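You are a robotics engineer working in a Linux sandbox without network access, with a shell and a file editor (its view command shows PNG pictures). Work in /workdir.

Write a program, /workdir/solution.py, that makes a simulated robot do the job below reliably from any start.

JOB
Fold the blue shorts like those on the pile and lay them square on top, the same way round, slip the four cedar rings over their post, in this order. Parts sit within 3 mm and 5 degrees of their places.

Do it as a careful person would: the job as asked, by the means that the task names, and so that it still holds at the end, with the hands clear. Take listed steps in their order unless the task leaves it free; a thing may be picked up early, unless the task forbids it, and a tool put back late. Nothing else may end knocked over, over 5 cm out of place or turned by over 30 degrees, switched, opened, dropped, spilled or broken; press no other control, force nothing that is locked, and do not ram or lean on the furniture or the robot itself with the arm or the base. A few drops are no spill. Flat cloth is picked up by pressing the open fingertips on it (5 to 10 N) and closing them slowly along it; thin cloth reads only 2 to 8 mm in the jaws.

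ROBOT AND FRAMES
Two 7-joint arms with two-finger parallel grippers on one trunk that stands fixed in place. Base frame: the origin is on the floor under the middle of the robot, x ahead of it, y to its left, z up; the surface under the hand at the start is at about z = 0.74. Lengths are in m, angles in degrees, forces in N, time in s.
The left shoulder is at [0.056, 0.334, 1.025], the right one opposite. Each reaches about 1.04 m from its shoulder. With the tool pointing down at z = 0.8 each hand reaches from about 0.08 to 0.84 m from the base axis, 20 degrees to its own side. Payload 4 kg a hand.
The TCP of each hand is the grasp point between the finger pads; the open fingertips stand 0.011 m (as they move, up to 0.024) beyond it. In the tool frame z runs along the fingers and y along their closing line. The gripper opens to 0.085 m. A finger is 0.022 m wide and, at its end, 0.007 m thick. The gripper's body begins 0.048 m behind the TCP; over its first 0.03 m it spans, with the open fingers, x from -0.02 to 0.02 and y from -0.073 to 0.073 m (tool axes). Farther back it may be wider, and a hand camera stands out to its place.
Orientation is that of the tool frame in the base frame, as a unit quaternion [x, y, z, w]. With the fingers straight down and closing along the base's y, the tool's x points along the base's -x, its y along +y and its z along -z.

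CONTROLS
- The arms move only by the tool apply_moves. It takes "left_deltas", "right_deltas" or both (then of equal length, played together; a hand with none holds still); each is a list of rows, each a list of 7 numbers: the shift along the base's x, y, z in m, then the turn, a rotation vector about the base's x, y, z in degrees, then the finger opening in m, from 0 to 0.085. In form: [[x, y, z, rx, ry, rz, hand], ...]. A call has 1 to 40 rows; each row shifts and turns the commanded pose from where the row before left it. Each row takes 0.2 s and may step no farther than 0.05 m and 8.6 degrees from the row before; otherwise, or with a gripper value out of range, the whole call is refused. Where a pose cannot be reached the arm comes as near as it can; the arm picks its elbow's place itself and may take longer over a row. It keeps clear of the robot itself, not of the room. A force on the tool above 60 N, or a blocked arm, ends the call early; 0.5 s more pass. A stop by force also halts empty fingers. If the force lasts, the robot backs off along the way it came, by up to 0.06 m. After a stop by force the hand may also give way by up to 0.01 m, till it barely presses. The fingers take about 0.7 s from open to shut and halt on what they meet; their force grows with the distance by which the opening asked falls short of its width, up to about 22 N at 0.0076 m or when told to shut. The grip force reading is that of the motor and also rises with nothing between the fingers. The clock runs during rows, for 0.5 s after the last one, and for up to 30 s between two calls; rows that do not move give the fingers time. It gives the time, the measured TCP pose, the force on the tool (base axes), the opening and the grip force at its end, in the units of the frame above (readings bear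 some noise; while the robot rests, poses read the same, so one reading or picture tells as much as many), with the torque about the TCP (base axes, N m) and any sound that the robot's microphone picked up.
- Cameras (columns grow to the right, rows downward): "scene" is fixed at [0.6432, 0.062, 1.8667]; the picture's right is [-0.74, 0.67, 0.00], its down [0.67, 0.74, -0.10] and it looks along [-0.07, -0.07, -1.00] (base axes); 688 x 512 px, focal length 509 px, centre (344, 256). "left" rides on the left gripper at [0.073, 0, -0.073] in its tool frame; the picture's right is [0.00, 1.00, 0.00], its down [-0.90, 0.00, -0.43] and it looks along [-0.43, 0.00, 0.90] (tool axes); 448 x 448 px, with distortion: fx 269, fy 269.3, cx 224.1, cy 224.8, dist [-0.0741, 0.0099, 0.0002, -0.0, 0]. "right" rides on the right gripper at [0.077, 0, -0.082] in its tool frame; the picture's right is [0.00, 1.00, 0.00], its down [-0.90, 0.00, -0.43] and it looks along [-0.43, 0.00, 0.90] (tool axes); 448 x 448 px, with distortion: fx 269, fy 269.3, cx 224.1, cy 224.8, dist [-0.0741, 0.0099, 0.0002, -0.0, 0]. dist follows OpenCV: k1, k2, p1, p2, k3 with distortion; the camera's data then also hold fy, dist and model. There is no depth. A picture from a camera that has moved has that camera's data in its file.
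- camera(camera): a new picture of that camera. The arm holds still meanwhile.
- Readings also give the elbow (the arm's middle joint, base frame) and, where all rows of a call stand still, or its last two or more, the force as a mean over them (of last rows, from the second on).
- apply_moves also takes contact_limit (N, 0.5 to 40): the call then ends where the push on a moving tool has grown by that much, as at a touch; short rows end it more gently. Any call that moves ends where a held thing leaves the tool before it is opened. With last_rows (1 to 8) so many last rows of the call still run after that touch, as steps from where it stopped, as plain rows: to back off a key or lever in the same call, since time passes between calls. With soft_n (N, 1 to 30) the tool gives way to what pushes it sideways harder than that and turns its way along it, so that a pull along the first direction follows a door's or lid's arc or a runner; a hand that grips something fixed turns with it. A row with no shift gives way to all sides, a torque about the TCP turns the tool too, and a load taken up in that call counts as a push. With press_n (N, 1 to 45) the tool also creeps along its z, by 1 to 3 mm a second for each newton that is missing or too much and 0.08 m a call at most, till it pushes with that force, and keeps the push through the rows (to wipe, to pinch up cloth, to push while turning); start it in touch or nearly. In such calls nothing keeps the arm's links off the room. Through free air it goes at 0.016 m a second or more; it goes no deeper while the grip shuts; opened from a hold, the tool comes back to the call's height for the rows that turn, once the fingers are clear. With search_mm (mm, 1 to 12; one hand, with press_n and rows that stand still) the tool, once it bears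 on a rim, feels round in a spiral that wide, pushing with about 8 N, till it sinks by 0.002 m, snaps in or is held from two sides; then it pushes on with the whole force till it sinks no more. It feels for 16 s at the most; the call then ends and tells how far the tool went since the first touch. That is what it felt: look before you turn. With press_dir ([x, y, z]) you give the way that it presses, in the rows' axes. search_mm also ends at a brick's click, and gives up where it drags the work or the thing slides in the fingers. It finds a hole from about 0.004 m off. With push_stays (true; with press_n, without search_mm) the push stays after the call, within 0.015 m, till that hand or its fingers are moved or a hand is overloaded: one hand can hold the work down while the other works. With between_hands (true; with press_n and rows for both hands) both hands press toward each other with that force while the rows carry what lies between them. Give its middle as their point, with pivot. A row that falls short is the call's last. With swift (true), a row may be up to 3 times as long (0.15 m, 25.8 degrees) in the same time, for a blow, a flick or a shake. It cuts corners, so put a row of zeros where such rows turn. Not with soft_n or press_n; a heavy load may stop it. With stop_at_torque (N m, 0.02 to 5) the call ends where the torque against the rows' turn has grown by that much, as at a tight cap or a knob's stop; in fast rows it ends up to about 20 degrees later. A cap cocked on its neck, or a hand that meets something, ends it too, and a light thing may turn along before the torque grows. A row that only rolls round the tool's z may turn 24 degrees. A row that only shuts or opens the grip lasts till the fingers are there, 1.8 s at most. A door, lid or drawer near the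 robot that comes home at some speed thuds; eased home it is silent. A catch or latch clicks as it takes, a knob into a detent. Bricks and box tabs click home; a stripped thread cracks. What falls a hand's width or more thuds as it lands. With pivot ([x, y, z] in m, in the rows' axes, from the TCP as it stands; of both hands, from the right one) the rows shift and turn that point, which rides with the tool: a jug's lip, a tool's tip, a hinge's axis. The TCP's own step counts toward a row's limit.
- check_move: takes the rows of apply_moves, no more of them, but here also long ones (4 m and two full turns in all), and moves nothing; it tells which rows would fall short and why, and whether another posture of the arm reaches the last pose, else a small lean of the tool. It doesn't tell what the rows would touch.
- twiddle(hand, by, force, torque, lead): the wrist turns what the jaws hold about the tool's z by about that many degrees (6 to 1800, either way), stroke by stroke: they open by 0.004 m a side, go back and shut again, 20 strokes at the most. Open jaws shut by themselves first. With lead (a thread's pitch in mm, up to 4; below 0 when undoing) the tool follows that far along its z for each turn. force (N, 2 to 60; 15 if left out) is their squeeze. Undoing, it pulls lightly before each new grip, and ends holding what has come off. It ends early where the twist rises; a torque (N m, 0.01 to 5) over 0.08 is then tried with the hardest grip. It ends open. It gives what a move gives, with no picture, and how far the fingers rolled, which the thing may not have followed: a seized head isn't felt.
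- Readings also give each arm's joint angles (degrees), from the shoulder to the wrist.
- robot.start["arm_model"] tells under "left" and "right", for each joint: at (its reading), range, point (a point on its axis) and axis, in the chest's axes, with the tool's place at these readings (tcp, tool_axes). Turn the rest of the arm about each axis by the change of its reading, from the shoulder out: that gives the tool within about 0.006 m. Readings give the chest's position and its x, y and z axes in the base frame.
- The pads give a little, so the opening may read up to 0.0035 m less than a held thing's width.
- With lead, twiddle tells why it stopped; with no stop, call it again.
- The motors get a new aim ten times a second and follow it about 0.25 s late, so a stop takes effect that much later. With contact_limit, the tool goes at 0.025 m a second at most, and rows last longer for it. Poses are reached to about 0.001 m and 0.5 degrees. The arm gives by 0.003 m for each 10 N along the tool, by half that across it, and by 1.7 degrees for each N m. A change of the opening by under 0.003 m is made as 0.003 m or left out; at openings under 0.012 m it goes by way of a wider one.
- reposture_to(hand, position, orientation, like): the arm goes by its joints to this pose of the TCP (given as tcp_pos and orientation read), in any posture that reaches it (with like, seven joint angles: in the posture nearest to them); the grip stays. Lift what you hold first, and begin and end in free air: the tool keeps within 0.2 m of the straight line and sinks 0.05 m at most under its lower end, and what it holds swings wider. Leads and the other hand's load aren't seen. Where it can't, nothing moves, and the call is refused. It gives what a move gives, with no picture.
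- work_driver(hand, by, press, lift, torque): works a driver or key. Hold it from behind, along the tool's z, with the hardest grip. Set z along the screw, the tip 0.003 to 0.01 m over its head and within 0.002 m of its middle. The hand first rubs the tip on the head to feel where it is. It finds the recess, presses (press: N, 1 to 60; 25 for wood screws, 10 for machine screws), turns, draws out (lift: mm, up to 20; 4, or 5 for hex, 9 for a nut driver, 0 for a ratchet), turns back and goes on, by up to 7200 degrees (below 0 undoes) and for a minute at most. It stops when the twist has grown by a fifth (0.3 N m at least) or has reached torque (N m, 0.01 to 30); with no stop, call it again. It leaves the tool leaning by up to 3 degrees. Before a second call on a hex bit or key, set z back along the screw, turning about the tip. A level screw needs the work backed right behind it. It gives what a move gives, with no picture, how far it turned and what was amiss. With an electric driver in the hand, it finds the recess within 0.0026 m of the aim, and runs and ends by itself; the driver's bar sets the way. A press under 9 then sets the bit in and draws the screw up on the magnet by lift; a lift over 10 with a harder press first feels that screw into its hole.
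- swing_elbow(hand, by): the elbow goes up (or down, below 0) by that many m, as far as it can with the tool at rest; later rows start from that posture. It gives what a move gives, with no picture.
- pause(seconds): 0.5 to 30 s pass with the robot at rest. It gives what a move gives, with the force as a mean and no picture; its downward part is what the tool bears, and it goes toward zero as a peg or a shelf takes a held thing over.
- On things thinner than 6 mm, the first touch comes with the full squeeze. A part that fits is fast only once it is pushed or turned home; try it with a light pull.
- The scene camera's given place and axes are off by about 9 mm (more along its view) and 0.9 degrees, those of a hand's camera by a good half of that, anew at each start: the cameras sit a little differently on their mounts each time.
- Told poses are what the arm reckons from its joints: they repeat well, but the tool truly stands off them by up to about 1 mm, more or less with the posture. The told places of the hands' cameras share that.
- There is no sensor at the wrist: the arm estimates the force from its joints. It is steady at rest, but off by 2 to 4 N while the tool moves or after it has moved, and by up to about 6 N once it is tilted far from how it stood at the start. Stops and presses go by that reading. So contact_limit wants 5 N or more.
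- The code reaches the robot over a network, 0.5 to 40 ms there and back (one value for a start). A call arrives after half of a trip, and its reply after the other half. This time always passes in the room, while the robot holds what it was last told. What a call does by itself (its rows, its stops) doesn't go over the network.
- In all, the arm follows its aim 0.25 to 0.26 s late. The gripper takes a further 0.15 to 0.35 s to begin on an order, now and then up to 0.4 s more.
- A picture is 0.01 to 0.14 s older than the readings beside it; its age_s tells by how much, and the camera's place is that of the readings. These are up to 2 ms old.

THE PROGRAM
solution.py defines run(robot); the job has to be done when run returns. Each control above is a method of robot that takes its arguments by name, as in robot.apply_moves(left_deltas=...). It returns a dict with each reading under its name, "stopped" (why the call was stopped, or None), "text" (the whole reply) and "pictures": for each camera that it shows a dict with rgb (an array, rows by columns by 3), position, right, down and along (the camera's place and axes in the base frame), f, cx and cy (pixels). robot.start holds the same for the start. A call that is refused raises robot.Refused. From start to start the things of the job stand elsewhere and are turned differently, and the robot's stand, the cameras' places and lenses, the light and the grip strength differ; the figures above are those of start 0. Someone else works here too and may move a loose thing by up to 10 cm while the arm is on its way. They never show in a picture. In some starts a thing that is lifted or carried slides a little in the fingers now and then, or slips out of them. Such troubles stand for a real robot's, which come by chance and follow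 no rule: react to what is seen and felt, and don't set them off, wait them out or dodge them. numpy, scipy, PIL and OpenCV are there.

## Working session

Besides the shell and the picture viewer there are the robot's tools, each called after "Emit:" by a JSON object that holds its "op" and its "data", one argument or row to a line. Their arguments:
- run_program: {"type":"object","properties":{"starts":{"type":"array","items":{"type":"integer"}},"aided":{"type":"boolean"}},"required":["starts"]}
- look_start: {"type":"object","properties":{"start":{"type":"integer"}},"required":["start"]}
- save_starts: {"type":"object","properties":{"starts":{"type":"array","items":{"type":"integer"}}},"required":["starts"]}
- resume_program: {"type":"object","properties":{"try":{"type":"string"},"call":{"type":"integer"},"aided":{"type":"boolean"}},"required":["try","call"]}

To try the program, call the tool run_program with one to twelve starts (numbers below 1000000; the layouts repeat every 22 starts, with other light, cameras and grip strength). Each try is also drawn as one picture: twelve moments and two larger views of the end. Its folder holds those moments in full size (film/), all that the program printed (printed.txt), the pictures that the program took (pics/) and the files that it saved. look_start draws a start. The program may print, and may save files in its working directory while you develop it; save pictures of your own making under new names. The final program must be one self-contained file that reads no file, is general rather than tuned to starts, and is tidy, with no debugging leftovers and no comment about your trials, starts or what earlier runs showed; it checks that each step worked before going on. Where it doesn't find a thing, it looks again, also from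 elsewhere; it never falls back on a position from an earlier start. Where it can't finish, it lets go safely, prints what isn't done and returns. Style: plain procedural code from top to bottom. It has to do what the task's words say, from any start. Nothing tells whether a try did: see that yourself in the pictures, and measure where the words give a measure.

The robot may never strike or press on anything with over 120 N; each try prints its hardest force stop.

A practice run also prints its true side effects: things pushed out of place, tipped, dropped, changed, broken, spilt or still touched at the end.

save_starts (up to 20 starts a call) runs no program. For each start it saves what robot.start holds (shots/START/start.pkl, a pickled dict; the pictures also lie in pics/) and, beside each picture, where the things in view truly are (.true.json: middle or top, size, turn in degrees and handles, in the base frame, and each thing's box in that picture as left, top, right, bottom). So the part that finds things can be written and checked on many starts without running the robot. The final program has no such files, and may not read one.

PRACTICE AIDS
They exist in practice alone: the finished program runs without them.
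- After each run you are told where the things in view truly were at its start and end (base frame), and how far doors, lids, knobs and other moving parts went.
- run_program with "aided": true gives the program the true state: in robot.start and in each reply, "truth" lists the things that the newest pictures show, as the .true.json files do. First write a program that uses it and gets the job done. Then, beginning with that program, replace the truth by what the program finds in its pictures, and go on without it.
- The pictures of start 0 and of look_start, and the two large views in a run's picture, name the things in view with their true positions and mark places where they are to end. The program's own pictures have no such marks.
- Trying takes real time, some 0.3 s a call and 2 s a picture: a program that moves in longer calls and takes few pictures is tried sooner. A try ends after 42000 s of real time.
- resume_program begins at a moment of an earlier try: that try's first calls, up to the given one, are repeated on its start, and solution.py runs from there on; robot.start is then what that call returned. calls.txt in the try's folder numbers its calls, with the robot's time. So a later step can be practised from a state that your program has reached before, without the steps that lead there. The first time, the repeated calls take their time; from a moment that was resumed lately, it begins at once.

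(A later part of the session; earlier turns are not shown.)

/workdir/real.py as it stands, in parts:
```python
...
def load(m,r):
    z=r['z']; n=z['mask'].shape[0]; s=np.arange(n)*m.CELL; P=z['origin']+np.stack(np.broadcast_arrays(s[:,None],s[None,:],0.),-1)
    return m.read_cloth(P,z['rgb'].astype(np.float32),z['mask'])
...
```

Emit:
{"op": "run_program", "data": {
  "starts": [5016,5017,5019,5020,5022,5001,5004,5011,5018,5023,5007,5008],
  "aided": true
}}

```text
start 5016: the program ran to its end; ended at 391 s after 197 calls; force stops 0; side effects: none; picture: runs/028_start5016/film.png
truly, at the start (base frame, m): blue shorts middle [0.654, -0.004, 0.766], its own corners (two of the hem, then the upper outer ends) [[0.682, 0.072, 0.741], [0.689, -0.104, 0.741], [0.649, 0.007, 0.761], [0.679, 0.017, 0.768]], the middle of its top edge [0.695, 0.068, 0.764], 21% lying open; ring post middle [0.663, 0.256, 0.782], turned 16.0 degrees; cedar ring middle [0.472, 0.262, 0.747], turned 90.0 degrees; cedar ring middle [0.787, 0.353, 0.747], turned 44.0 degrees; cedar ring middle [0.578, -0.149, 0.747], turned -119.0 degrees; cedar ring middle [0.522, -0.428, 0.747], turned 6.0 degrees
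truly, at the end (base frame, m): blue shorts middle [0.654, -0.004, 0.766], its own corners (two of the hem, then the upper outer ends) [[0.682, 0.072, 0.741], [0.689, -0.104, 0.741], [0.649, 0.007, 0.761], [0.679, 0.017, 0.768]], the middle of its top edge [0.695, 0.068, 0.764], 21% lying open; ring post middle [0.664, 0.258, 0.782], turned 15.0 degrees; cedar ring middle [0.665, 0.258, 0.808], turned 78.0 degrees; cedar ring middle [0.665, 0.258, 0.763], turned 40.0 degrees; cedar ring middle [0.664, 0.258, 0.778], turned -93.0 degrees; cedar ring middle [0.665, 0.258, 0.793], turned 60.0 degrees

start 5017: the program ran to its end; ended at 394 s after 189 calls; force stops 0; side effects: none; picture: runs/028_start5017/film.png
truly, at the start (base frame, m): blue shorts middle [0.724, -0.12, 0.766], its own corners (two of the hem, then the upper outer ends) [[0.748, -0.043, 0.741], [0.764, -0.219, 0.741], [0.718, -0.11, 0.761], [0.748, -0.099, 0.768]], the middle of its top edge [0.761, -0.047, 0.764], 21% lying open; ring post middle [0.564, 0.245, 0.782], turned -19.0 degrees; cedar ring middle [0.664, 0.211, 0.747], turned 34.0 degrees; cedar ring middle [0.658, 0.096, 0.747], turned -125.0 degrees; cedar ring middle [0.53, -0.667, 0.747], turned -39.0 degrees; cedar ring middle [0.583, -0.314, 0.747], turned 82.0 degrees
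truly, at the end (base frame, m): blue shorts middle [0.724, -0.12, 0.766], its own corners (two of the hem, then the upper outer ends) [[0.748, -0.043, 0.741], [0.764, -0.219, 0.741], [0.718, -0.11, 0.761], [0.748, -0.099, 0.768]], the middle of its top edge [0.761, -0.047, 0.764], 21% lying open; ring post middle [0.566, 0.247, 0.782], turned 12.0 degrees; cedar ring middle [0.566, 0.247, 0.763], turned 38.0 degrees; cedar ring middle [0.567, 0.247, 0.808], turned -115.0 degrees; cedar ring middle [0.567, 0.246, 0.793], turned 36.0 degrees; cedar ring middle [0.566, 0.246, 0.778], turned 125.0 degrees

start 5019: the program ran to its end; ended at 555 s after 269 calls; force stops 0; side effects: none; picture: runs/028_start5019/film.png
truly, at the start (base frame, m): blue shorts middle [0.6, -0.447, 0.766], its own corners (two of the hem, then the upper outer ends) [[0.673, -0.414, 0.741], [0.553, -0.542, 0.741], [0.604, -0.436, 0.761], [0.632, -0.451, 0.768]], the middle of its top edge [0.679, -0.426, 0.764], 21% lying open; ring post middle [0.862, -0.115, 0.782], turned 4.0 degrees; cedar ring middle [0.729, -0.23, 0.747], turned -39.0 degrees; cedar ring middle [0.73, -0.105, 0.747], turned 137.0 degrees; cedar ring middle [0.451, -0.578, 0.747], turned -150.0 degrees; cedar ring middle [0.176, -0.706, 0.747], turned 61.0 degrees; folded shorts middle [0.326, -0.866, 0.764], turned -137.0 degrees; folded shorts middle [0.321, -0.859, 0.748], turned -139.0 degrees
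truly, at the end (base frame, m): blue shorts middle [0.6, -0.447, 0.766], its own corners (two of the hem, then the upper outer ends) [[0.673, -0.414, 0.741], [0.553, -0.542, 0.741], [0.604, -0.436, 0.761], [0.632, -0.451, 0.768]], the middle of its top edge [0.679, -0.426, 0.764], 21% lying open; ring post middle [0.864, -0.115, 0.782], turned 4.0 degrees; cedar ring middle [0.864, -0.115, 0.778], turned -29.0 degrees; cedar ring middle [0.863, -0.115, 0.763], turned 130.0 degrees; cedar ring middle [0.864, -0.115, 0.793], turned -101.0 degrees; cedar ring middle [0.864, -0.115, 0.808], turned 138.0 degrees; folded shorts middle [0.326, -0.866, 0.764], turned -137.0 degrees; folded shorts middle [0.321, -0.859, 0.748], turned -139.0 degrees

start 5020: the program ran to its end; ended at 347 s after 181 calls; force stops 0; side effects: none; picture: runs/028_start5020/film.png
truly, at the start (base frame, m): blue shorts middle [0.639, 0.286, 0.766], its own corners (two of the hem, then the upper outer ends) [[0.674, 0.359, 0.741], [0.666, 0.183, 0.741], [0.636, 0.297, 0.761], [0.666, 0.304, 0.768]], the middle of its top edge [0.686, 0.354, 0.764], 21% lying open; ring post middle [0.54, 0.729, 0.782], turned 155.0 degrees; cedar ring middle [0.563, 0.83, 0.747], turned -40.0 degrees; cedar ring middle [0.58, 0.619, 0.747], turned -13.0 degrees; cedar ring middle [0.467, -0.061, 0.747], turned 76.0 degrees; cedar ring middle [0.515, -0.199, 0.747], turned 95.0 degrees
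truly, at the end (base frame, m): blue shorts middle [0.639, 0.286, 0.766], its own corners (two of the hem, then the upper outer ends) [[0.674, 0.359, 0.741], [0.666, 0.183, 0.741], [0.636, 0.297, 0.761], [0.666, 0.304, 0.768]], the middle of its top edge [0.686, 0.354, 0.764], 21% lying open; ring post middle [0.541, 0.729, 0.782], turned 155.0 degrees; cedar ring middle [0.541, 0.729, 0.808], turned 123.0 degrees

start 5022: the program ran to its end; ended at 353 s after 182 calls; force stops 0; side effects: none; picture: runs/028_start5022/film.png
truly, at the start (base frame, m): blue shorts middle [0.664, 0.093, 0.766], its own corners (two of the hem, then the upper outer ends) [[0.668, 0.174, 0.741], [0.727, 0.008, 0.741], [0.656, 0.102, 0.761], [0.682, 0.12, 0.768]], the middle of its top edge [0.682, 0.173, 0.764], 21% lying open; ring post middle [0.758, 0.305, 0.782], turned 8.0 degrees; cedar ring middle [0.488, 0.447, 0.747], turned 158.0 degrees; cedar ring middle [0.607, 0.474, 0.747], turned -147.0 degrees; cedar ring middle [0.562, -0.209, 0.747], turned 166.0 degrees; cedar ring middle [0.55, -0.277, 0.747], turned 87.0 degrees
truly, at the end (base frame, m): blue shorts middle [0.664, 0.093, 0.766], its own corners (two of the hem, then the upper outer ends) [[0.668, 0.174, 0.741], [0.727, 0.008, 0.741], [0.656, 0.102, 0.761], [0.682, 0.12, 0.768]], the middle of its top edge [0.682, 0.173, 0.764], 21% lying open; ring post middle [0.76, 0.306, 0.782], turned 7.0 degrees; cedar ring middle [0.76, 0.307, 0.778], turned 140.0 degrees; cedar ring middle [0.76, 0.306, 0.763], turned -169.0 degrees; cedar ring middle [0.759, 0.306, 0.793], turned -162.0 degrees; cedar ring middle [0.76, 0.306, 0.808], turned 127.0 degrees

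start 5001: the program ran to its end; ended at 360 s after 189 calls; force stops 0; side effects: none; picture: runs/028_start5001/film.png
truly, at the start (base frame, m): blue shorts middle [0.505, 0.635, 0.766], its own corners (two of the hem, then the upper outer ends) [[0.471, 0.709, 0.741], [0.601, 0.589, 0.741], [0.494, 0.64, 0.761], [0.508, 0.668, 0.768]], the middle of its top edge [0.483, 0.715, 0.764], 21% lying open; ring post middle [0.126, 0.746, 0.782], turned -104.0 degrees; cedar ring middle [0.249, 0.66, 0.747], turned -2.0 degrees; cedar ring middle [0.274, 0.776, 0.747], turned -45.0 degrees; cedar ring middle [0.54, 0.373, 0.747], turned -67.0 degrees; cedar ring middle [0.585, 0.211, 0.747], turned -70.0 degrees
truly, at the end (base frame, m): blue shorts middle [0.505, 0.635, 0.766], its own corners (two of the hem, then the upper outer ends) [[0.471, 0.709, 0.741], [0.601, 0.589, 0.741], [0.494, 0.64, 0.761], [0.508, 0.668, 0.768]], the middle of its top edge [0.483, 0.715, 0.764], 21% lying open; ring post middle [0.127, 0.749, 0.782], turned -105.0 degrees; cedar ring middle [0.127, 0.749, 0.763], turned 5.0 degrees; cedar ring middle [0.128, 0.748, 0.808], turned -32.0 degrees; cedar ring middle [0.128, 0.749, 0.778], turned 6.0 degrees; cedar ring middle [0.128, 0.748, 0.793], turned 25.0 degrees

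start 5004: the program ran to its end; ended at 420 s after 214 calls; force stops 0; side effects: none; picture: runs/028_start5004/film.png
truly, at the start (base frame, m): blue shorts middle [0.517, -0.508, 0.766], its own corners (two of the hem, then the upper outer ends) [[0.57, -0.448, 0.741], [0.513, -0.614, 0.741], [0.516, -0.496, 0.761], [0.548, -0.498, 0.768]], the middle of its top edge [0.581, -0.457, 0.764], 21% lying open; ring post middle [0.764, -0.334, 0.782], turned 92.0 degrees; cedar ring middle [0.615, -0.188, 0.747], turned -102.0 degrees; cedar ring middle [0.724, -0.197, 0.747], turned 117.0 degrees; cedar ring middle [0.342, -0.513, 0.747], turned -31.0 degrees; cedar ring middle [0.092, -0.848, 0.747], turned -116.0 degrees
truly, at the end (base frame, m): blue shorts middle [0.517, -0.508, 0.766], its own corners (two of the hem, then the upper outer ends) [[0.57, -0.448, 0.741], [0.513, -0.614, 0.741], [0.516, -0.496, 0.761], [0.548, -0.498, 0.768]], the middle of its top edge [0.581, -0.457, 0.764], 21% lying open; ring post middle [0.769, -0.335, 0.782], turned 94.0 degrees; cedar ring middle [0.769, -0.335, 0.763], turned -101.0 degrees; cedar ring middle [0.77, -0.335, 0.808], turned 106.0 degrees; cedar ring middle [0.77, -0.334, 0.778], turned 15.0 degrees

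start 5011: the program ran to its end; ended at 374 s after 181 calls; force stops 0; side effects: none; picture: runs/028_start5011/film.png
truly, at the start (base frame, m): blue shorts middle [0.719, -0.075, 0.766], its own corners (two of the hem, then the upper outer ends) [[0.773, -0.015, 0.741], [0.714, -0.181, 0.741], [0.719, -0.063, 0.761], [0.75, -0.065, 0.768]], the middle of its top edge [0.784, -0.024, 0.764], 21% lying open; ring post middle [0.605, 0.383, 0.782], turned 100.0 degrees; cedar ring middle [0.584, 0.074, 0.747], turned 121.0 degrees; cedar ring middle [0.743, 0.15, 0.747], turned 152.0 degrees; cedar ring middle [0.43, -0.171, 0.747], turned -14.0 degrees; cedar ring middle [0.563, -0.554, 0.747], turned 87.0 degrees
truly, at the end (base frame, m): blue shorts middle [0.719, -0.075, 0.766], its own corners (two of the hem, then the upper outer ends) [[0.773, -0.015, 0.741], [0.714, -0.181, 0.741], [0.719, -0.063, 0.761], [0.75, -0.065, 0.768]], the middle of its top edge [0.784, -0.024, 0.764], 21% lying open; ring post middle [0.606, 0.384, 0.782], turned 100.0 degrees; cedar ring middle [0.605, 0.384, 0.793], turned 134.0 degrees; cedar ring middle [0.606, 0.384, 0.763], turned 166.0 degrees; cedar ring middle [0.607, 0.384, 0.778], turned 50.0 degrees; cedar ring middle [0.606, 0.383, 0.808], turned 160.0 degrees

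start 5018: the program ran to its end; ended at 365 s after 193 calls; force stops 0; side effects: none; picture: runs/028_start5018/film.png
truly, at the start (base frame, m): blue shorts middle [0.514, 0.619, 0.766], its own corners (two of the hem, then the upper outer ends) [[0.484, 0.693, 0.741], [0.607, 0.568, 0.741], [0.503, 0.623, 0.761], [0.519, 0.651, 0.768]], the middle of its top edge [0.497, 0.699, 0.764], 21% lying open; ring post middle [0.364, 0.749, 0.782], turned -136.0 degrees; cedar ring middle [0.288, 0.811, 0.747], turned -44.0 degrees; cedar ring middle [0.238, 0.725, 0.747], turned 93.0 degrees; cedar ring middle [0.647, 0.221, 0.747], turned 126.0 degrees; cedar ring middle [0.818, 0.164, 0.747], turned 125.0 degrees
truly, at the end (base frame, m): blue shorts middle [0.514, 0.619, 0.766], its own corners (two of the hem, then the upper outer ends) [[0.484, 0.693, 0.741], [0.607, 0.568, 0.741], [0.503, 0.623, 0.761], [0.519, 0.651, 0.768]], the middle of its top edge [0.497, 0.699, 0.764], 21% lying open; ring post middle [0.366, 0.753, 0.782], turned -136.0 degrees

start 5023: the program ran to its end; ended at 305 s after 154 calls; force stops 0; side effects: none; picture: runs/028_start5023/film.png
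truly, at the start (base frame, m): blue shorts middle [0.505, 0.635, 0.766], its own corners (two of the hem, then the upper outer ends) [[0.471, 0.709, 0.741], [0.601, 0.589, 0.741], [0.494, 0.64, 0.761], [0.508, 0.668, 0.768]], the middle of its top edge [0.483, 0.715, 0.764], 21% lying open; ring post middle [0.126, 0.746, 0.782], turned -104.0 degrees; cedar ring middle [0.249, 0.66, 0.747], turned -2.0 degrees; cedar ring middle [0.274, 0.776, 0.747], turned -45.0 degrees; cedar ring middle [0.54, 0.373, 0.747], turned -67.0 degrees; cedar ring middle [0.585, 0.211, 0.747], turned -70.0 degrees
truly, at the end (base frame, m): blue shorts middle [0.505, 0.635, 0.766], its own corners (two of the hem, then the upper outer ends) [[0.471, 0.709, 0.741], [0.601, 0.589, 0.741], [0.494, 0.64, 0.761], [0.508, 0.668, 0.768]], the middle of its top edge [0.483, 0.715, 0.764], 21% lying open; ring post middle [0.127, 0.748, 0.782], turned -104.0 degrees; cedar ring middle [0.128, 0.749, 0.763], turned 18.0 degrees; cedar ring middle [0.128, 0.749, 0.808], turned -25.0 degrees; cedar ring middle [0.127, 0.749, 0.778], turned 6.0 degrees; cedar ring middle [0.128, 0.748, 0.793], turned 33.0 degrees

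start 5007: the program ran to its end; ended at 393 s after 204 calls; force stops 0; side effects: none; picture: runs/028_start5007/film.png
truly, at the start (base frame, m): blue shorts middle [0.564, 0.532, 0.766], its own corners (two of the hem, then the upper outer ends) [[0.516, 0.597, 0.741], [0.667, 0.506, 0.741], [0.552, 0.534, 0.761], [0.561, 0.564, 0.768]], the middle of its top edge [0.527, 0.606, 0.764], 21% lying open; ring post middle [0.263, 0.916, 0.782], turned -98.0 degrees; cedar ring middle [0.299, 0.79, 0.747], turned -150.0 degrees; cedar ring middle [0.287, 0.652, 0.747], turned 84.0 degrees; cedar ring middle [0.638, 0.212, 0.747], turned 120.0 degrees; cedar ring middle [0.832, 0.059, 0.747], turned -141.0 degrees
truly, at the end (base frame, m): blue shorts middle [0.564, 0.532, 0.766], its own corners (two of the hem, then the upper outer ends) [[0.516, 0.597, 0.741], [0.667, 0.506, 0.741], [0.552, 0.534, 0.761], [0.561, 0.564, 0.768]], the middle of its top edge [0.527, 0.606, 0.764], 21% lying open; ring post middle [0.261, 0.915, 0.782], turned -99.0 degrees; cedar ring middle [0.26, 0.915, 0.808], turned -143.0 degrees; cedar ring middle [0.26, 0.915, 0.793], turned 101.0 degrees; cedar ring middle [0.261, 0.916, 0.778], turned -155.0 degrees; cedar ring middle [0.261, 0.915, 0.763], turned -52.0 degrees

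start 5008: the program ran to its end; ended at 344 s after 182 calls; force stops 0; side effects: none; picture: runs/028_start5008/film.png
truly, at the start (base frame, m): blue shorts middle [0.595, 0.501, 0.766], its own corners (two of the hem, then the upper outer ends) [[0.565, 0.575, 0.741], [0.689, 0.45, 0.741], [0.584, 0.505, 0.761], [0.6, 0.533, 0.768]], the middle of its top edge [0.577, 0.581, 0.764], 21% lying open; ring post middle [0.405, 0.7, 0.782], turned -164.0 degrees; cedar ring middle [0.295, 0.58, 0.747], turned 172.0 degrees; cedar ring middle [0.349, 0.821, 0.747], turned -31.0 degrees; cedar ring middle [0.756, 0.406, 0.747], turned 129.0 degrees; cedar ring middle [0.565, 0.268, 0.747], turned 0.0 degrees
truly, at the end (base frame, m): blue shorts middle [0.595, 0.501, 0.766], its own corners (two of the hem, then the upper outer ends) [[0.565, 0.575, 0.741], [0.689, 0.45, 0.741], [0.584, 0.505, 0.761], [0.6, 0.533, 0.768]], the middle of its top edge [0.577, 0.581, 0.764], 21% lying open; ring post middle [0.404, 0.701, 0.782], turned -163.0 degrees; cedar ring middle [0.403, 0.7, 0.808], turned 175.0 degrees; cedar ring middle [0.404, 0.701, 0.778], turned -44.0 degrees; cedar ring middle [0.404, 0.7, 0.763], turned -178.0 degrees; cedar ring middle [0.404, 0.7, 0.793], turned 55.0 degrees
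```

```bash
cd /workdir; for d in runs/028_start*; do echo "== $d $(cat $d/printed.txt | tr '\n' ' ')"; grep -E "^< (thread|shift|put_down|leave_on_post|thread_rings|return_post|pick_up|bring) " $d/log.txt | awk '{print $2"="$3}' | sort | uniq -c | tr '\n' ' '; echo; grep -c "^HELD.*None" $d/log.txt; tail -3 $d/log.txt | cut -c1-200 | grep -o "real=[0-9]*" | tail -1; done
```

```text
== runs/028_start5001 
      1 bring=False       9 bring=True       4 leave_on_post=True      10 pick_up=True       1 put_down=False       5 put_down=True       1 return_post=True       1 shift=False       5 shift=True       4 thread=True       1 thread_rings=True 
0
== runs/028_start5004 
      2 bring=False       9 bring=True       4 leave_on_post=True      11 pick_up=True       1 put_down=False       5 put_down=True       1 return_post=True       1 shift=False       5 shift=True       1 thread=False       4 thread=True       1 thread_rings=True 
0
== runs/028_start5007 
     10 bring=True       4 leave_on_post=True      10 pick_up=True       6 put_down=True       1 return_post=True       6 shift=True       4 thread=True       1 thread_rings=True 
0
== runs/028_start5008 
     10 bring=True       4 leave_on_post=True      10 pick_up=True       6 put_down=True       1 return_post=True       6 shift=True       4 thread=True       1 thread_rings=True 
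0
== runs/028_start5011 
     10 bring=True       4 leave_on_post=True      10 pick_up=True       6 put_down=True       1 return_post=True       6 shift=True       4 thread=True       1 thread_rings=True 
0
== runs/028_start5016 
     10 bring=True       4 leave_on_post=True      10 pick_up=True       6 put_down=True       1 return_post=True       6 shift=True       4 thread=True       1 thread_rings=True 
0
== runs/028_start5017 
      1 bring=False       9 bring=True       4 leave_on_post=True      10 pick_up=True       1 put_down=False       5 put_down=True       1 return_post=True       1 shift=False       5 shift=True       4 thread=True       1 thread_rings=True 
0
== runs/028_start5018 
      1 bring=False      10 bring=True       4 leave_on_post=True      11 pick_up=True       1 put_down=False       6 put_down=True       1 return_post=True       1 shift=False       6 shift=True       4 thread=True       1 thread_rings=True 
0
== runs/028_start5019 
      3 bring=False      11 bring=True       4 leave_on_post=True      13 pick_up=True       3 put_down=False       6 put_down=True       1 return_post=True       2 shift=False       6 shift=True       1 thread=False       4 thread=True       1 thread_rings=True 
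0
== runs/028_start5020 
      9 bring=True       4 leave_on_post=True       9 pick_up=True       5 put_down=True       1 return_post=True       5 shift=True       4 thread=True       1 thread_rings=True 
0
== runs/028_start5022 
     10 bring=True       4 leave_on_post=True      10 pick_up=True       6 put_down=True       1 return_post=True       6 shift=True       4 thread=True       1 thread_rings=True 
0
== runs/028_start5023 
      8 bring=True       4 leave_on_post=True       8 pick_up=True       4 put_down=True       1 return_post=True       4 shift=True       4 thread=True       1 thread_rings=True 
0
```

View /workdir/runs/028_start5018/film.png

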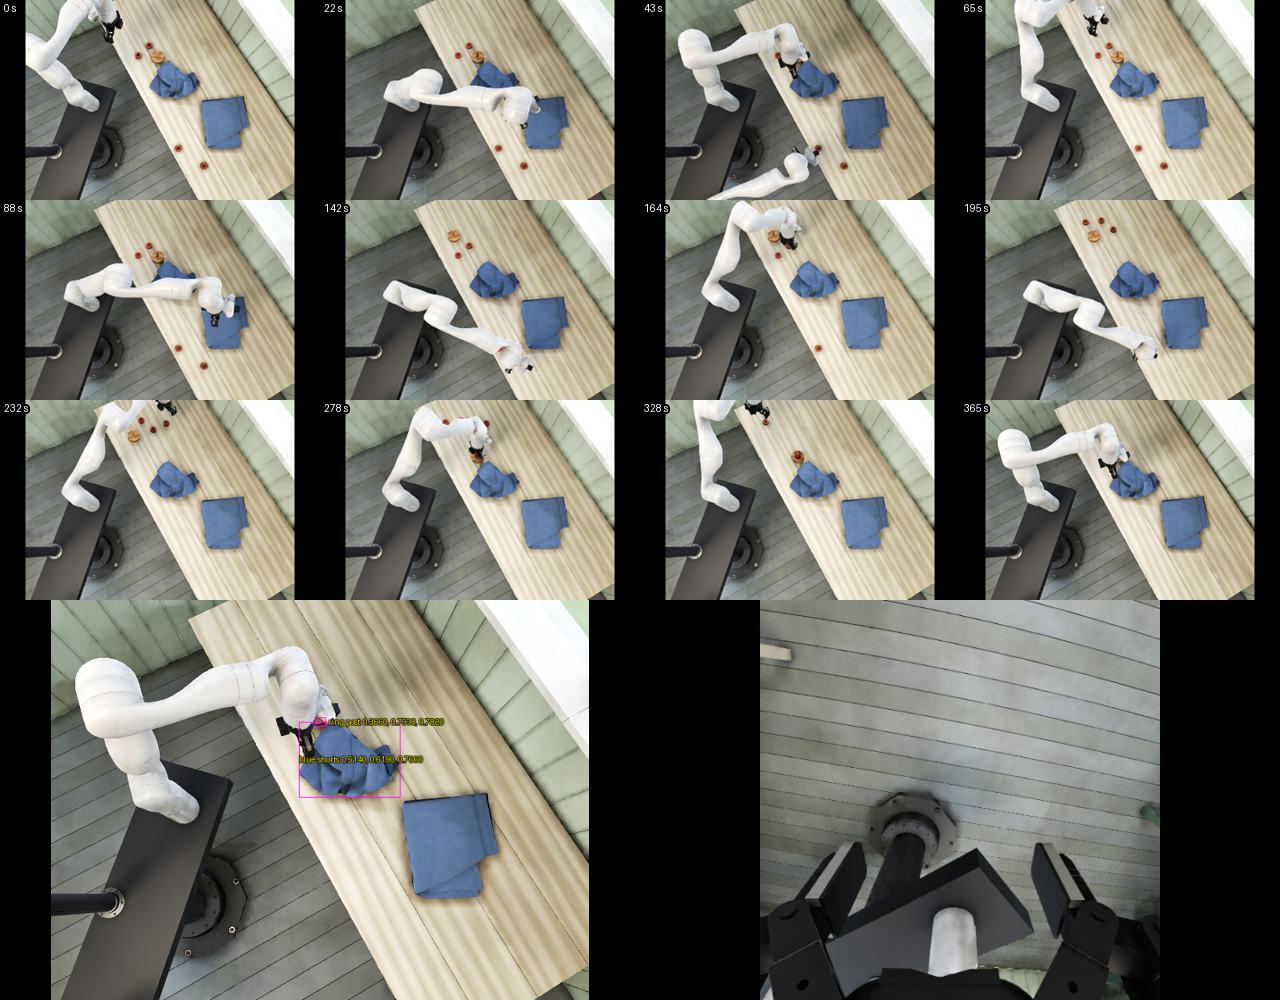

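```bash
cd /workdir; for s in 5001 5004 5017 5018 5019; do echo "== $s"; grep -B3 "^< bring False" runs/028_start$s/log.txt | cut -c1-330 | grep -v "^--"; done
cat > lp.py <<'EOF'
import sys,glob,pickle,numpy as np
from PIL import Image
run=sys.argv[1]; ims=[]
for s in sys.argv[2:]:
    fs=sorted(glob.glob(f'runs/{run}_start{s}/s[0-9]*.pkl'))
    ims.append(np.vstack([pickle.load(open(f,'rb'))['pic']['rgb'] for f in (fs[-5],)]))
Image.fromarray(np.hstack(ims)).save('v/a.png')
EOF
python lp.py 028 5018 5020 5004
```

```text
== 5001
> put_down real=535 left {'kind': 'ring', 'place': [0.274, 0.775, 0.748]} [-0.001, -0.0, 0.017] [0.068, 0.931, 0.747]
> bring real=535 left {'kind': 'ring', 'place': [0.274, 0.775, 0.748]} [-0.001, -0.0, 0.017] [0.068, 0.93, 0.776]
   MOVE! t=195.1 real=542 l:[0.084, 0.969, 0.785] lean0 F[-1.4, 0.0, 2.0] g0.03 ['stopped in row 15 (left hand): the held thing left the tool; the commanded pose is now the measured one']
< bring False
== 5004
> put_down real=470 right {'kind': 'ring', 'place': [0.614, -0.188, 0.748]} [-0.0, 0.001, 0.017] [-0.057, -0.976, 0.747]
> bring real=470 right {'kind': 'ring', 'place': [0.614, -0.188, 0.748]} [-0.0, 0.001, 0.017] [-0.056, -0.976, 0.776]
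   MOVE! t=190.3 real=479 r:[0.713, -0.773, 0.783] lean14 F[0.5, -1.1, -0.6] g0.0304 ['stopped in row 19 (right hand): the held thing left the tool; the commanded pose is now the measured one']
< bring False
< pick_up True
> bring real=812 right {'kind': 'ring', 'place': [0.014, -0.906, 0.748]} [-0.0, -0.0, 0.016] [0.715, -0.334, 0.9]
   MOVE! t=369.7 real=826 r:[0.709, -0.634, 0.783] lean0 F[-1.4, 0.2, 0.0] g0.03 ['stopped in row 24 (right hand): the held thing left the tool; the commanded pose is now the measured one']
< bring False
== 5017
> put_down real=420 right {'kind': 'post', 'place': [0.565, 0.247, 0.747]} [-0.002, -0.002, 0.07] [0.695, -0.762, 0.747]
> bring real=420 right {'kind': 'post', 'place': [0.565, 0.247, 0.747]} [-0.002, -0.002, 0.07] [0.693, -0.761, 0.829]
   MOVE! t=137.3 real=431 r:[0.582, -0.563, 0.837] lean12 F[0.3, -1.2, -1.9] g0.0 ['stopped in row 26 (right hand): the held thing left the tool; the commanded pose is now the measured one']
< bring False
== 5018
> put_down real=512 left {'kind': 'ring', 'place': [0.646, 0.221, 0.748]} [0.0, 0.0, 0.017] [0.181, 0.721, 0.747]
> bring real=512 left {'kind': 'ring', 'place': [0.646, 0.221, 0.748]} [0.0, 0.0, 0.017] [0.181, 0.721, 0.776]
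   MOVE! t=202.2 real=524 l:[0.649, 0.782, 0.784] lean5 F[-1.0, 0.1, 0.1] g0.0299 ['stopped in row 20 (left hand): the held thing left the tool; the commanded pose is now the measured one']
< bring False
== 5019
> put_down real=403 left {'kind': 'ring', 'place': [0.731, -0.105, 0.748]} [-0.007, 0.005, 0.018] [0.948, 0.096, 0.747]
> bring real=403 left {'kind': 'ring', 'place': [0.731, -0.105, 0.748]} [-0.007, 0.005, 0.018] [0.939, 0.099, 0.777]
   MOVE! t=150.9 real=406 l:[0.794, -0.072, 0.786] lean40 F[-0.7, -0.5, -0.5] g0.0304 ['stopped in row 5 (left hand): the held thing left the tool; the commanded pose is now the measured one']
< bring False
> put_down real=577 left {'kind': 'ring', 'place': [0.731, -0.115, 0.748]} [-0.007, 0.005, 0.017] [0.948, 0.096, 0.747]
> bring real=577 left {'kind': 'ring', 'place': [0.731, -0.115, 0.748]} [-0.007, 0.005, 0.017] [0.939, 0.099, 0.777]
   MOVE! t=243.0 real=581 l:[0.884, 0.019, 0.784] lean40 F[-1.1, 1.4, -0.1] g0.0304 ['stopped in row 8 (left hand): the held thing left the tool; the commanded pose is now the measured one']
< bring False
> put_down real=1021 right {'kind': 'ring', 'place': [0.112, -0.998, 0.748]} [-0.005, -0.001, 0.019] [0.112, -0.998, 0.748]
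> bring real=1021 right {'kind': 'ring', 'place': [0.112, -0.998, 0.748]} [-0.005, -0.001, 0.019] [0.112, -0.992, 0.779]
   MOVE! t=477.0 real=1039 r:[0.485, -1.029, 0.787] lean24 F[-0.9, -0.6, 0.6] g0.0301 ['stopped in row 31 (right hand): the held thing left the tool; the commanded pose is now the measured one']
< bring False
```

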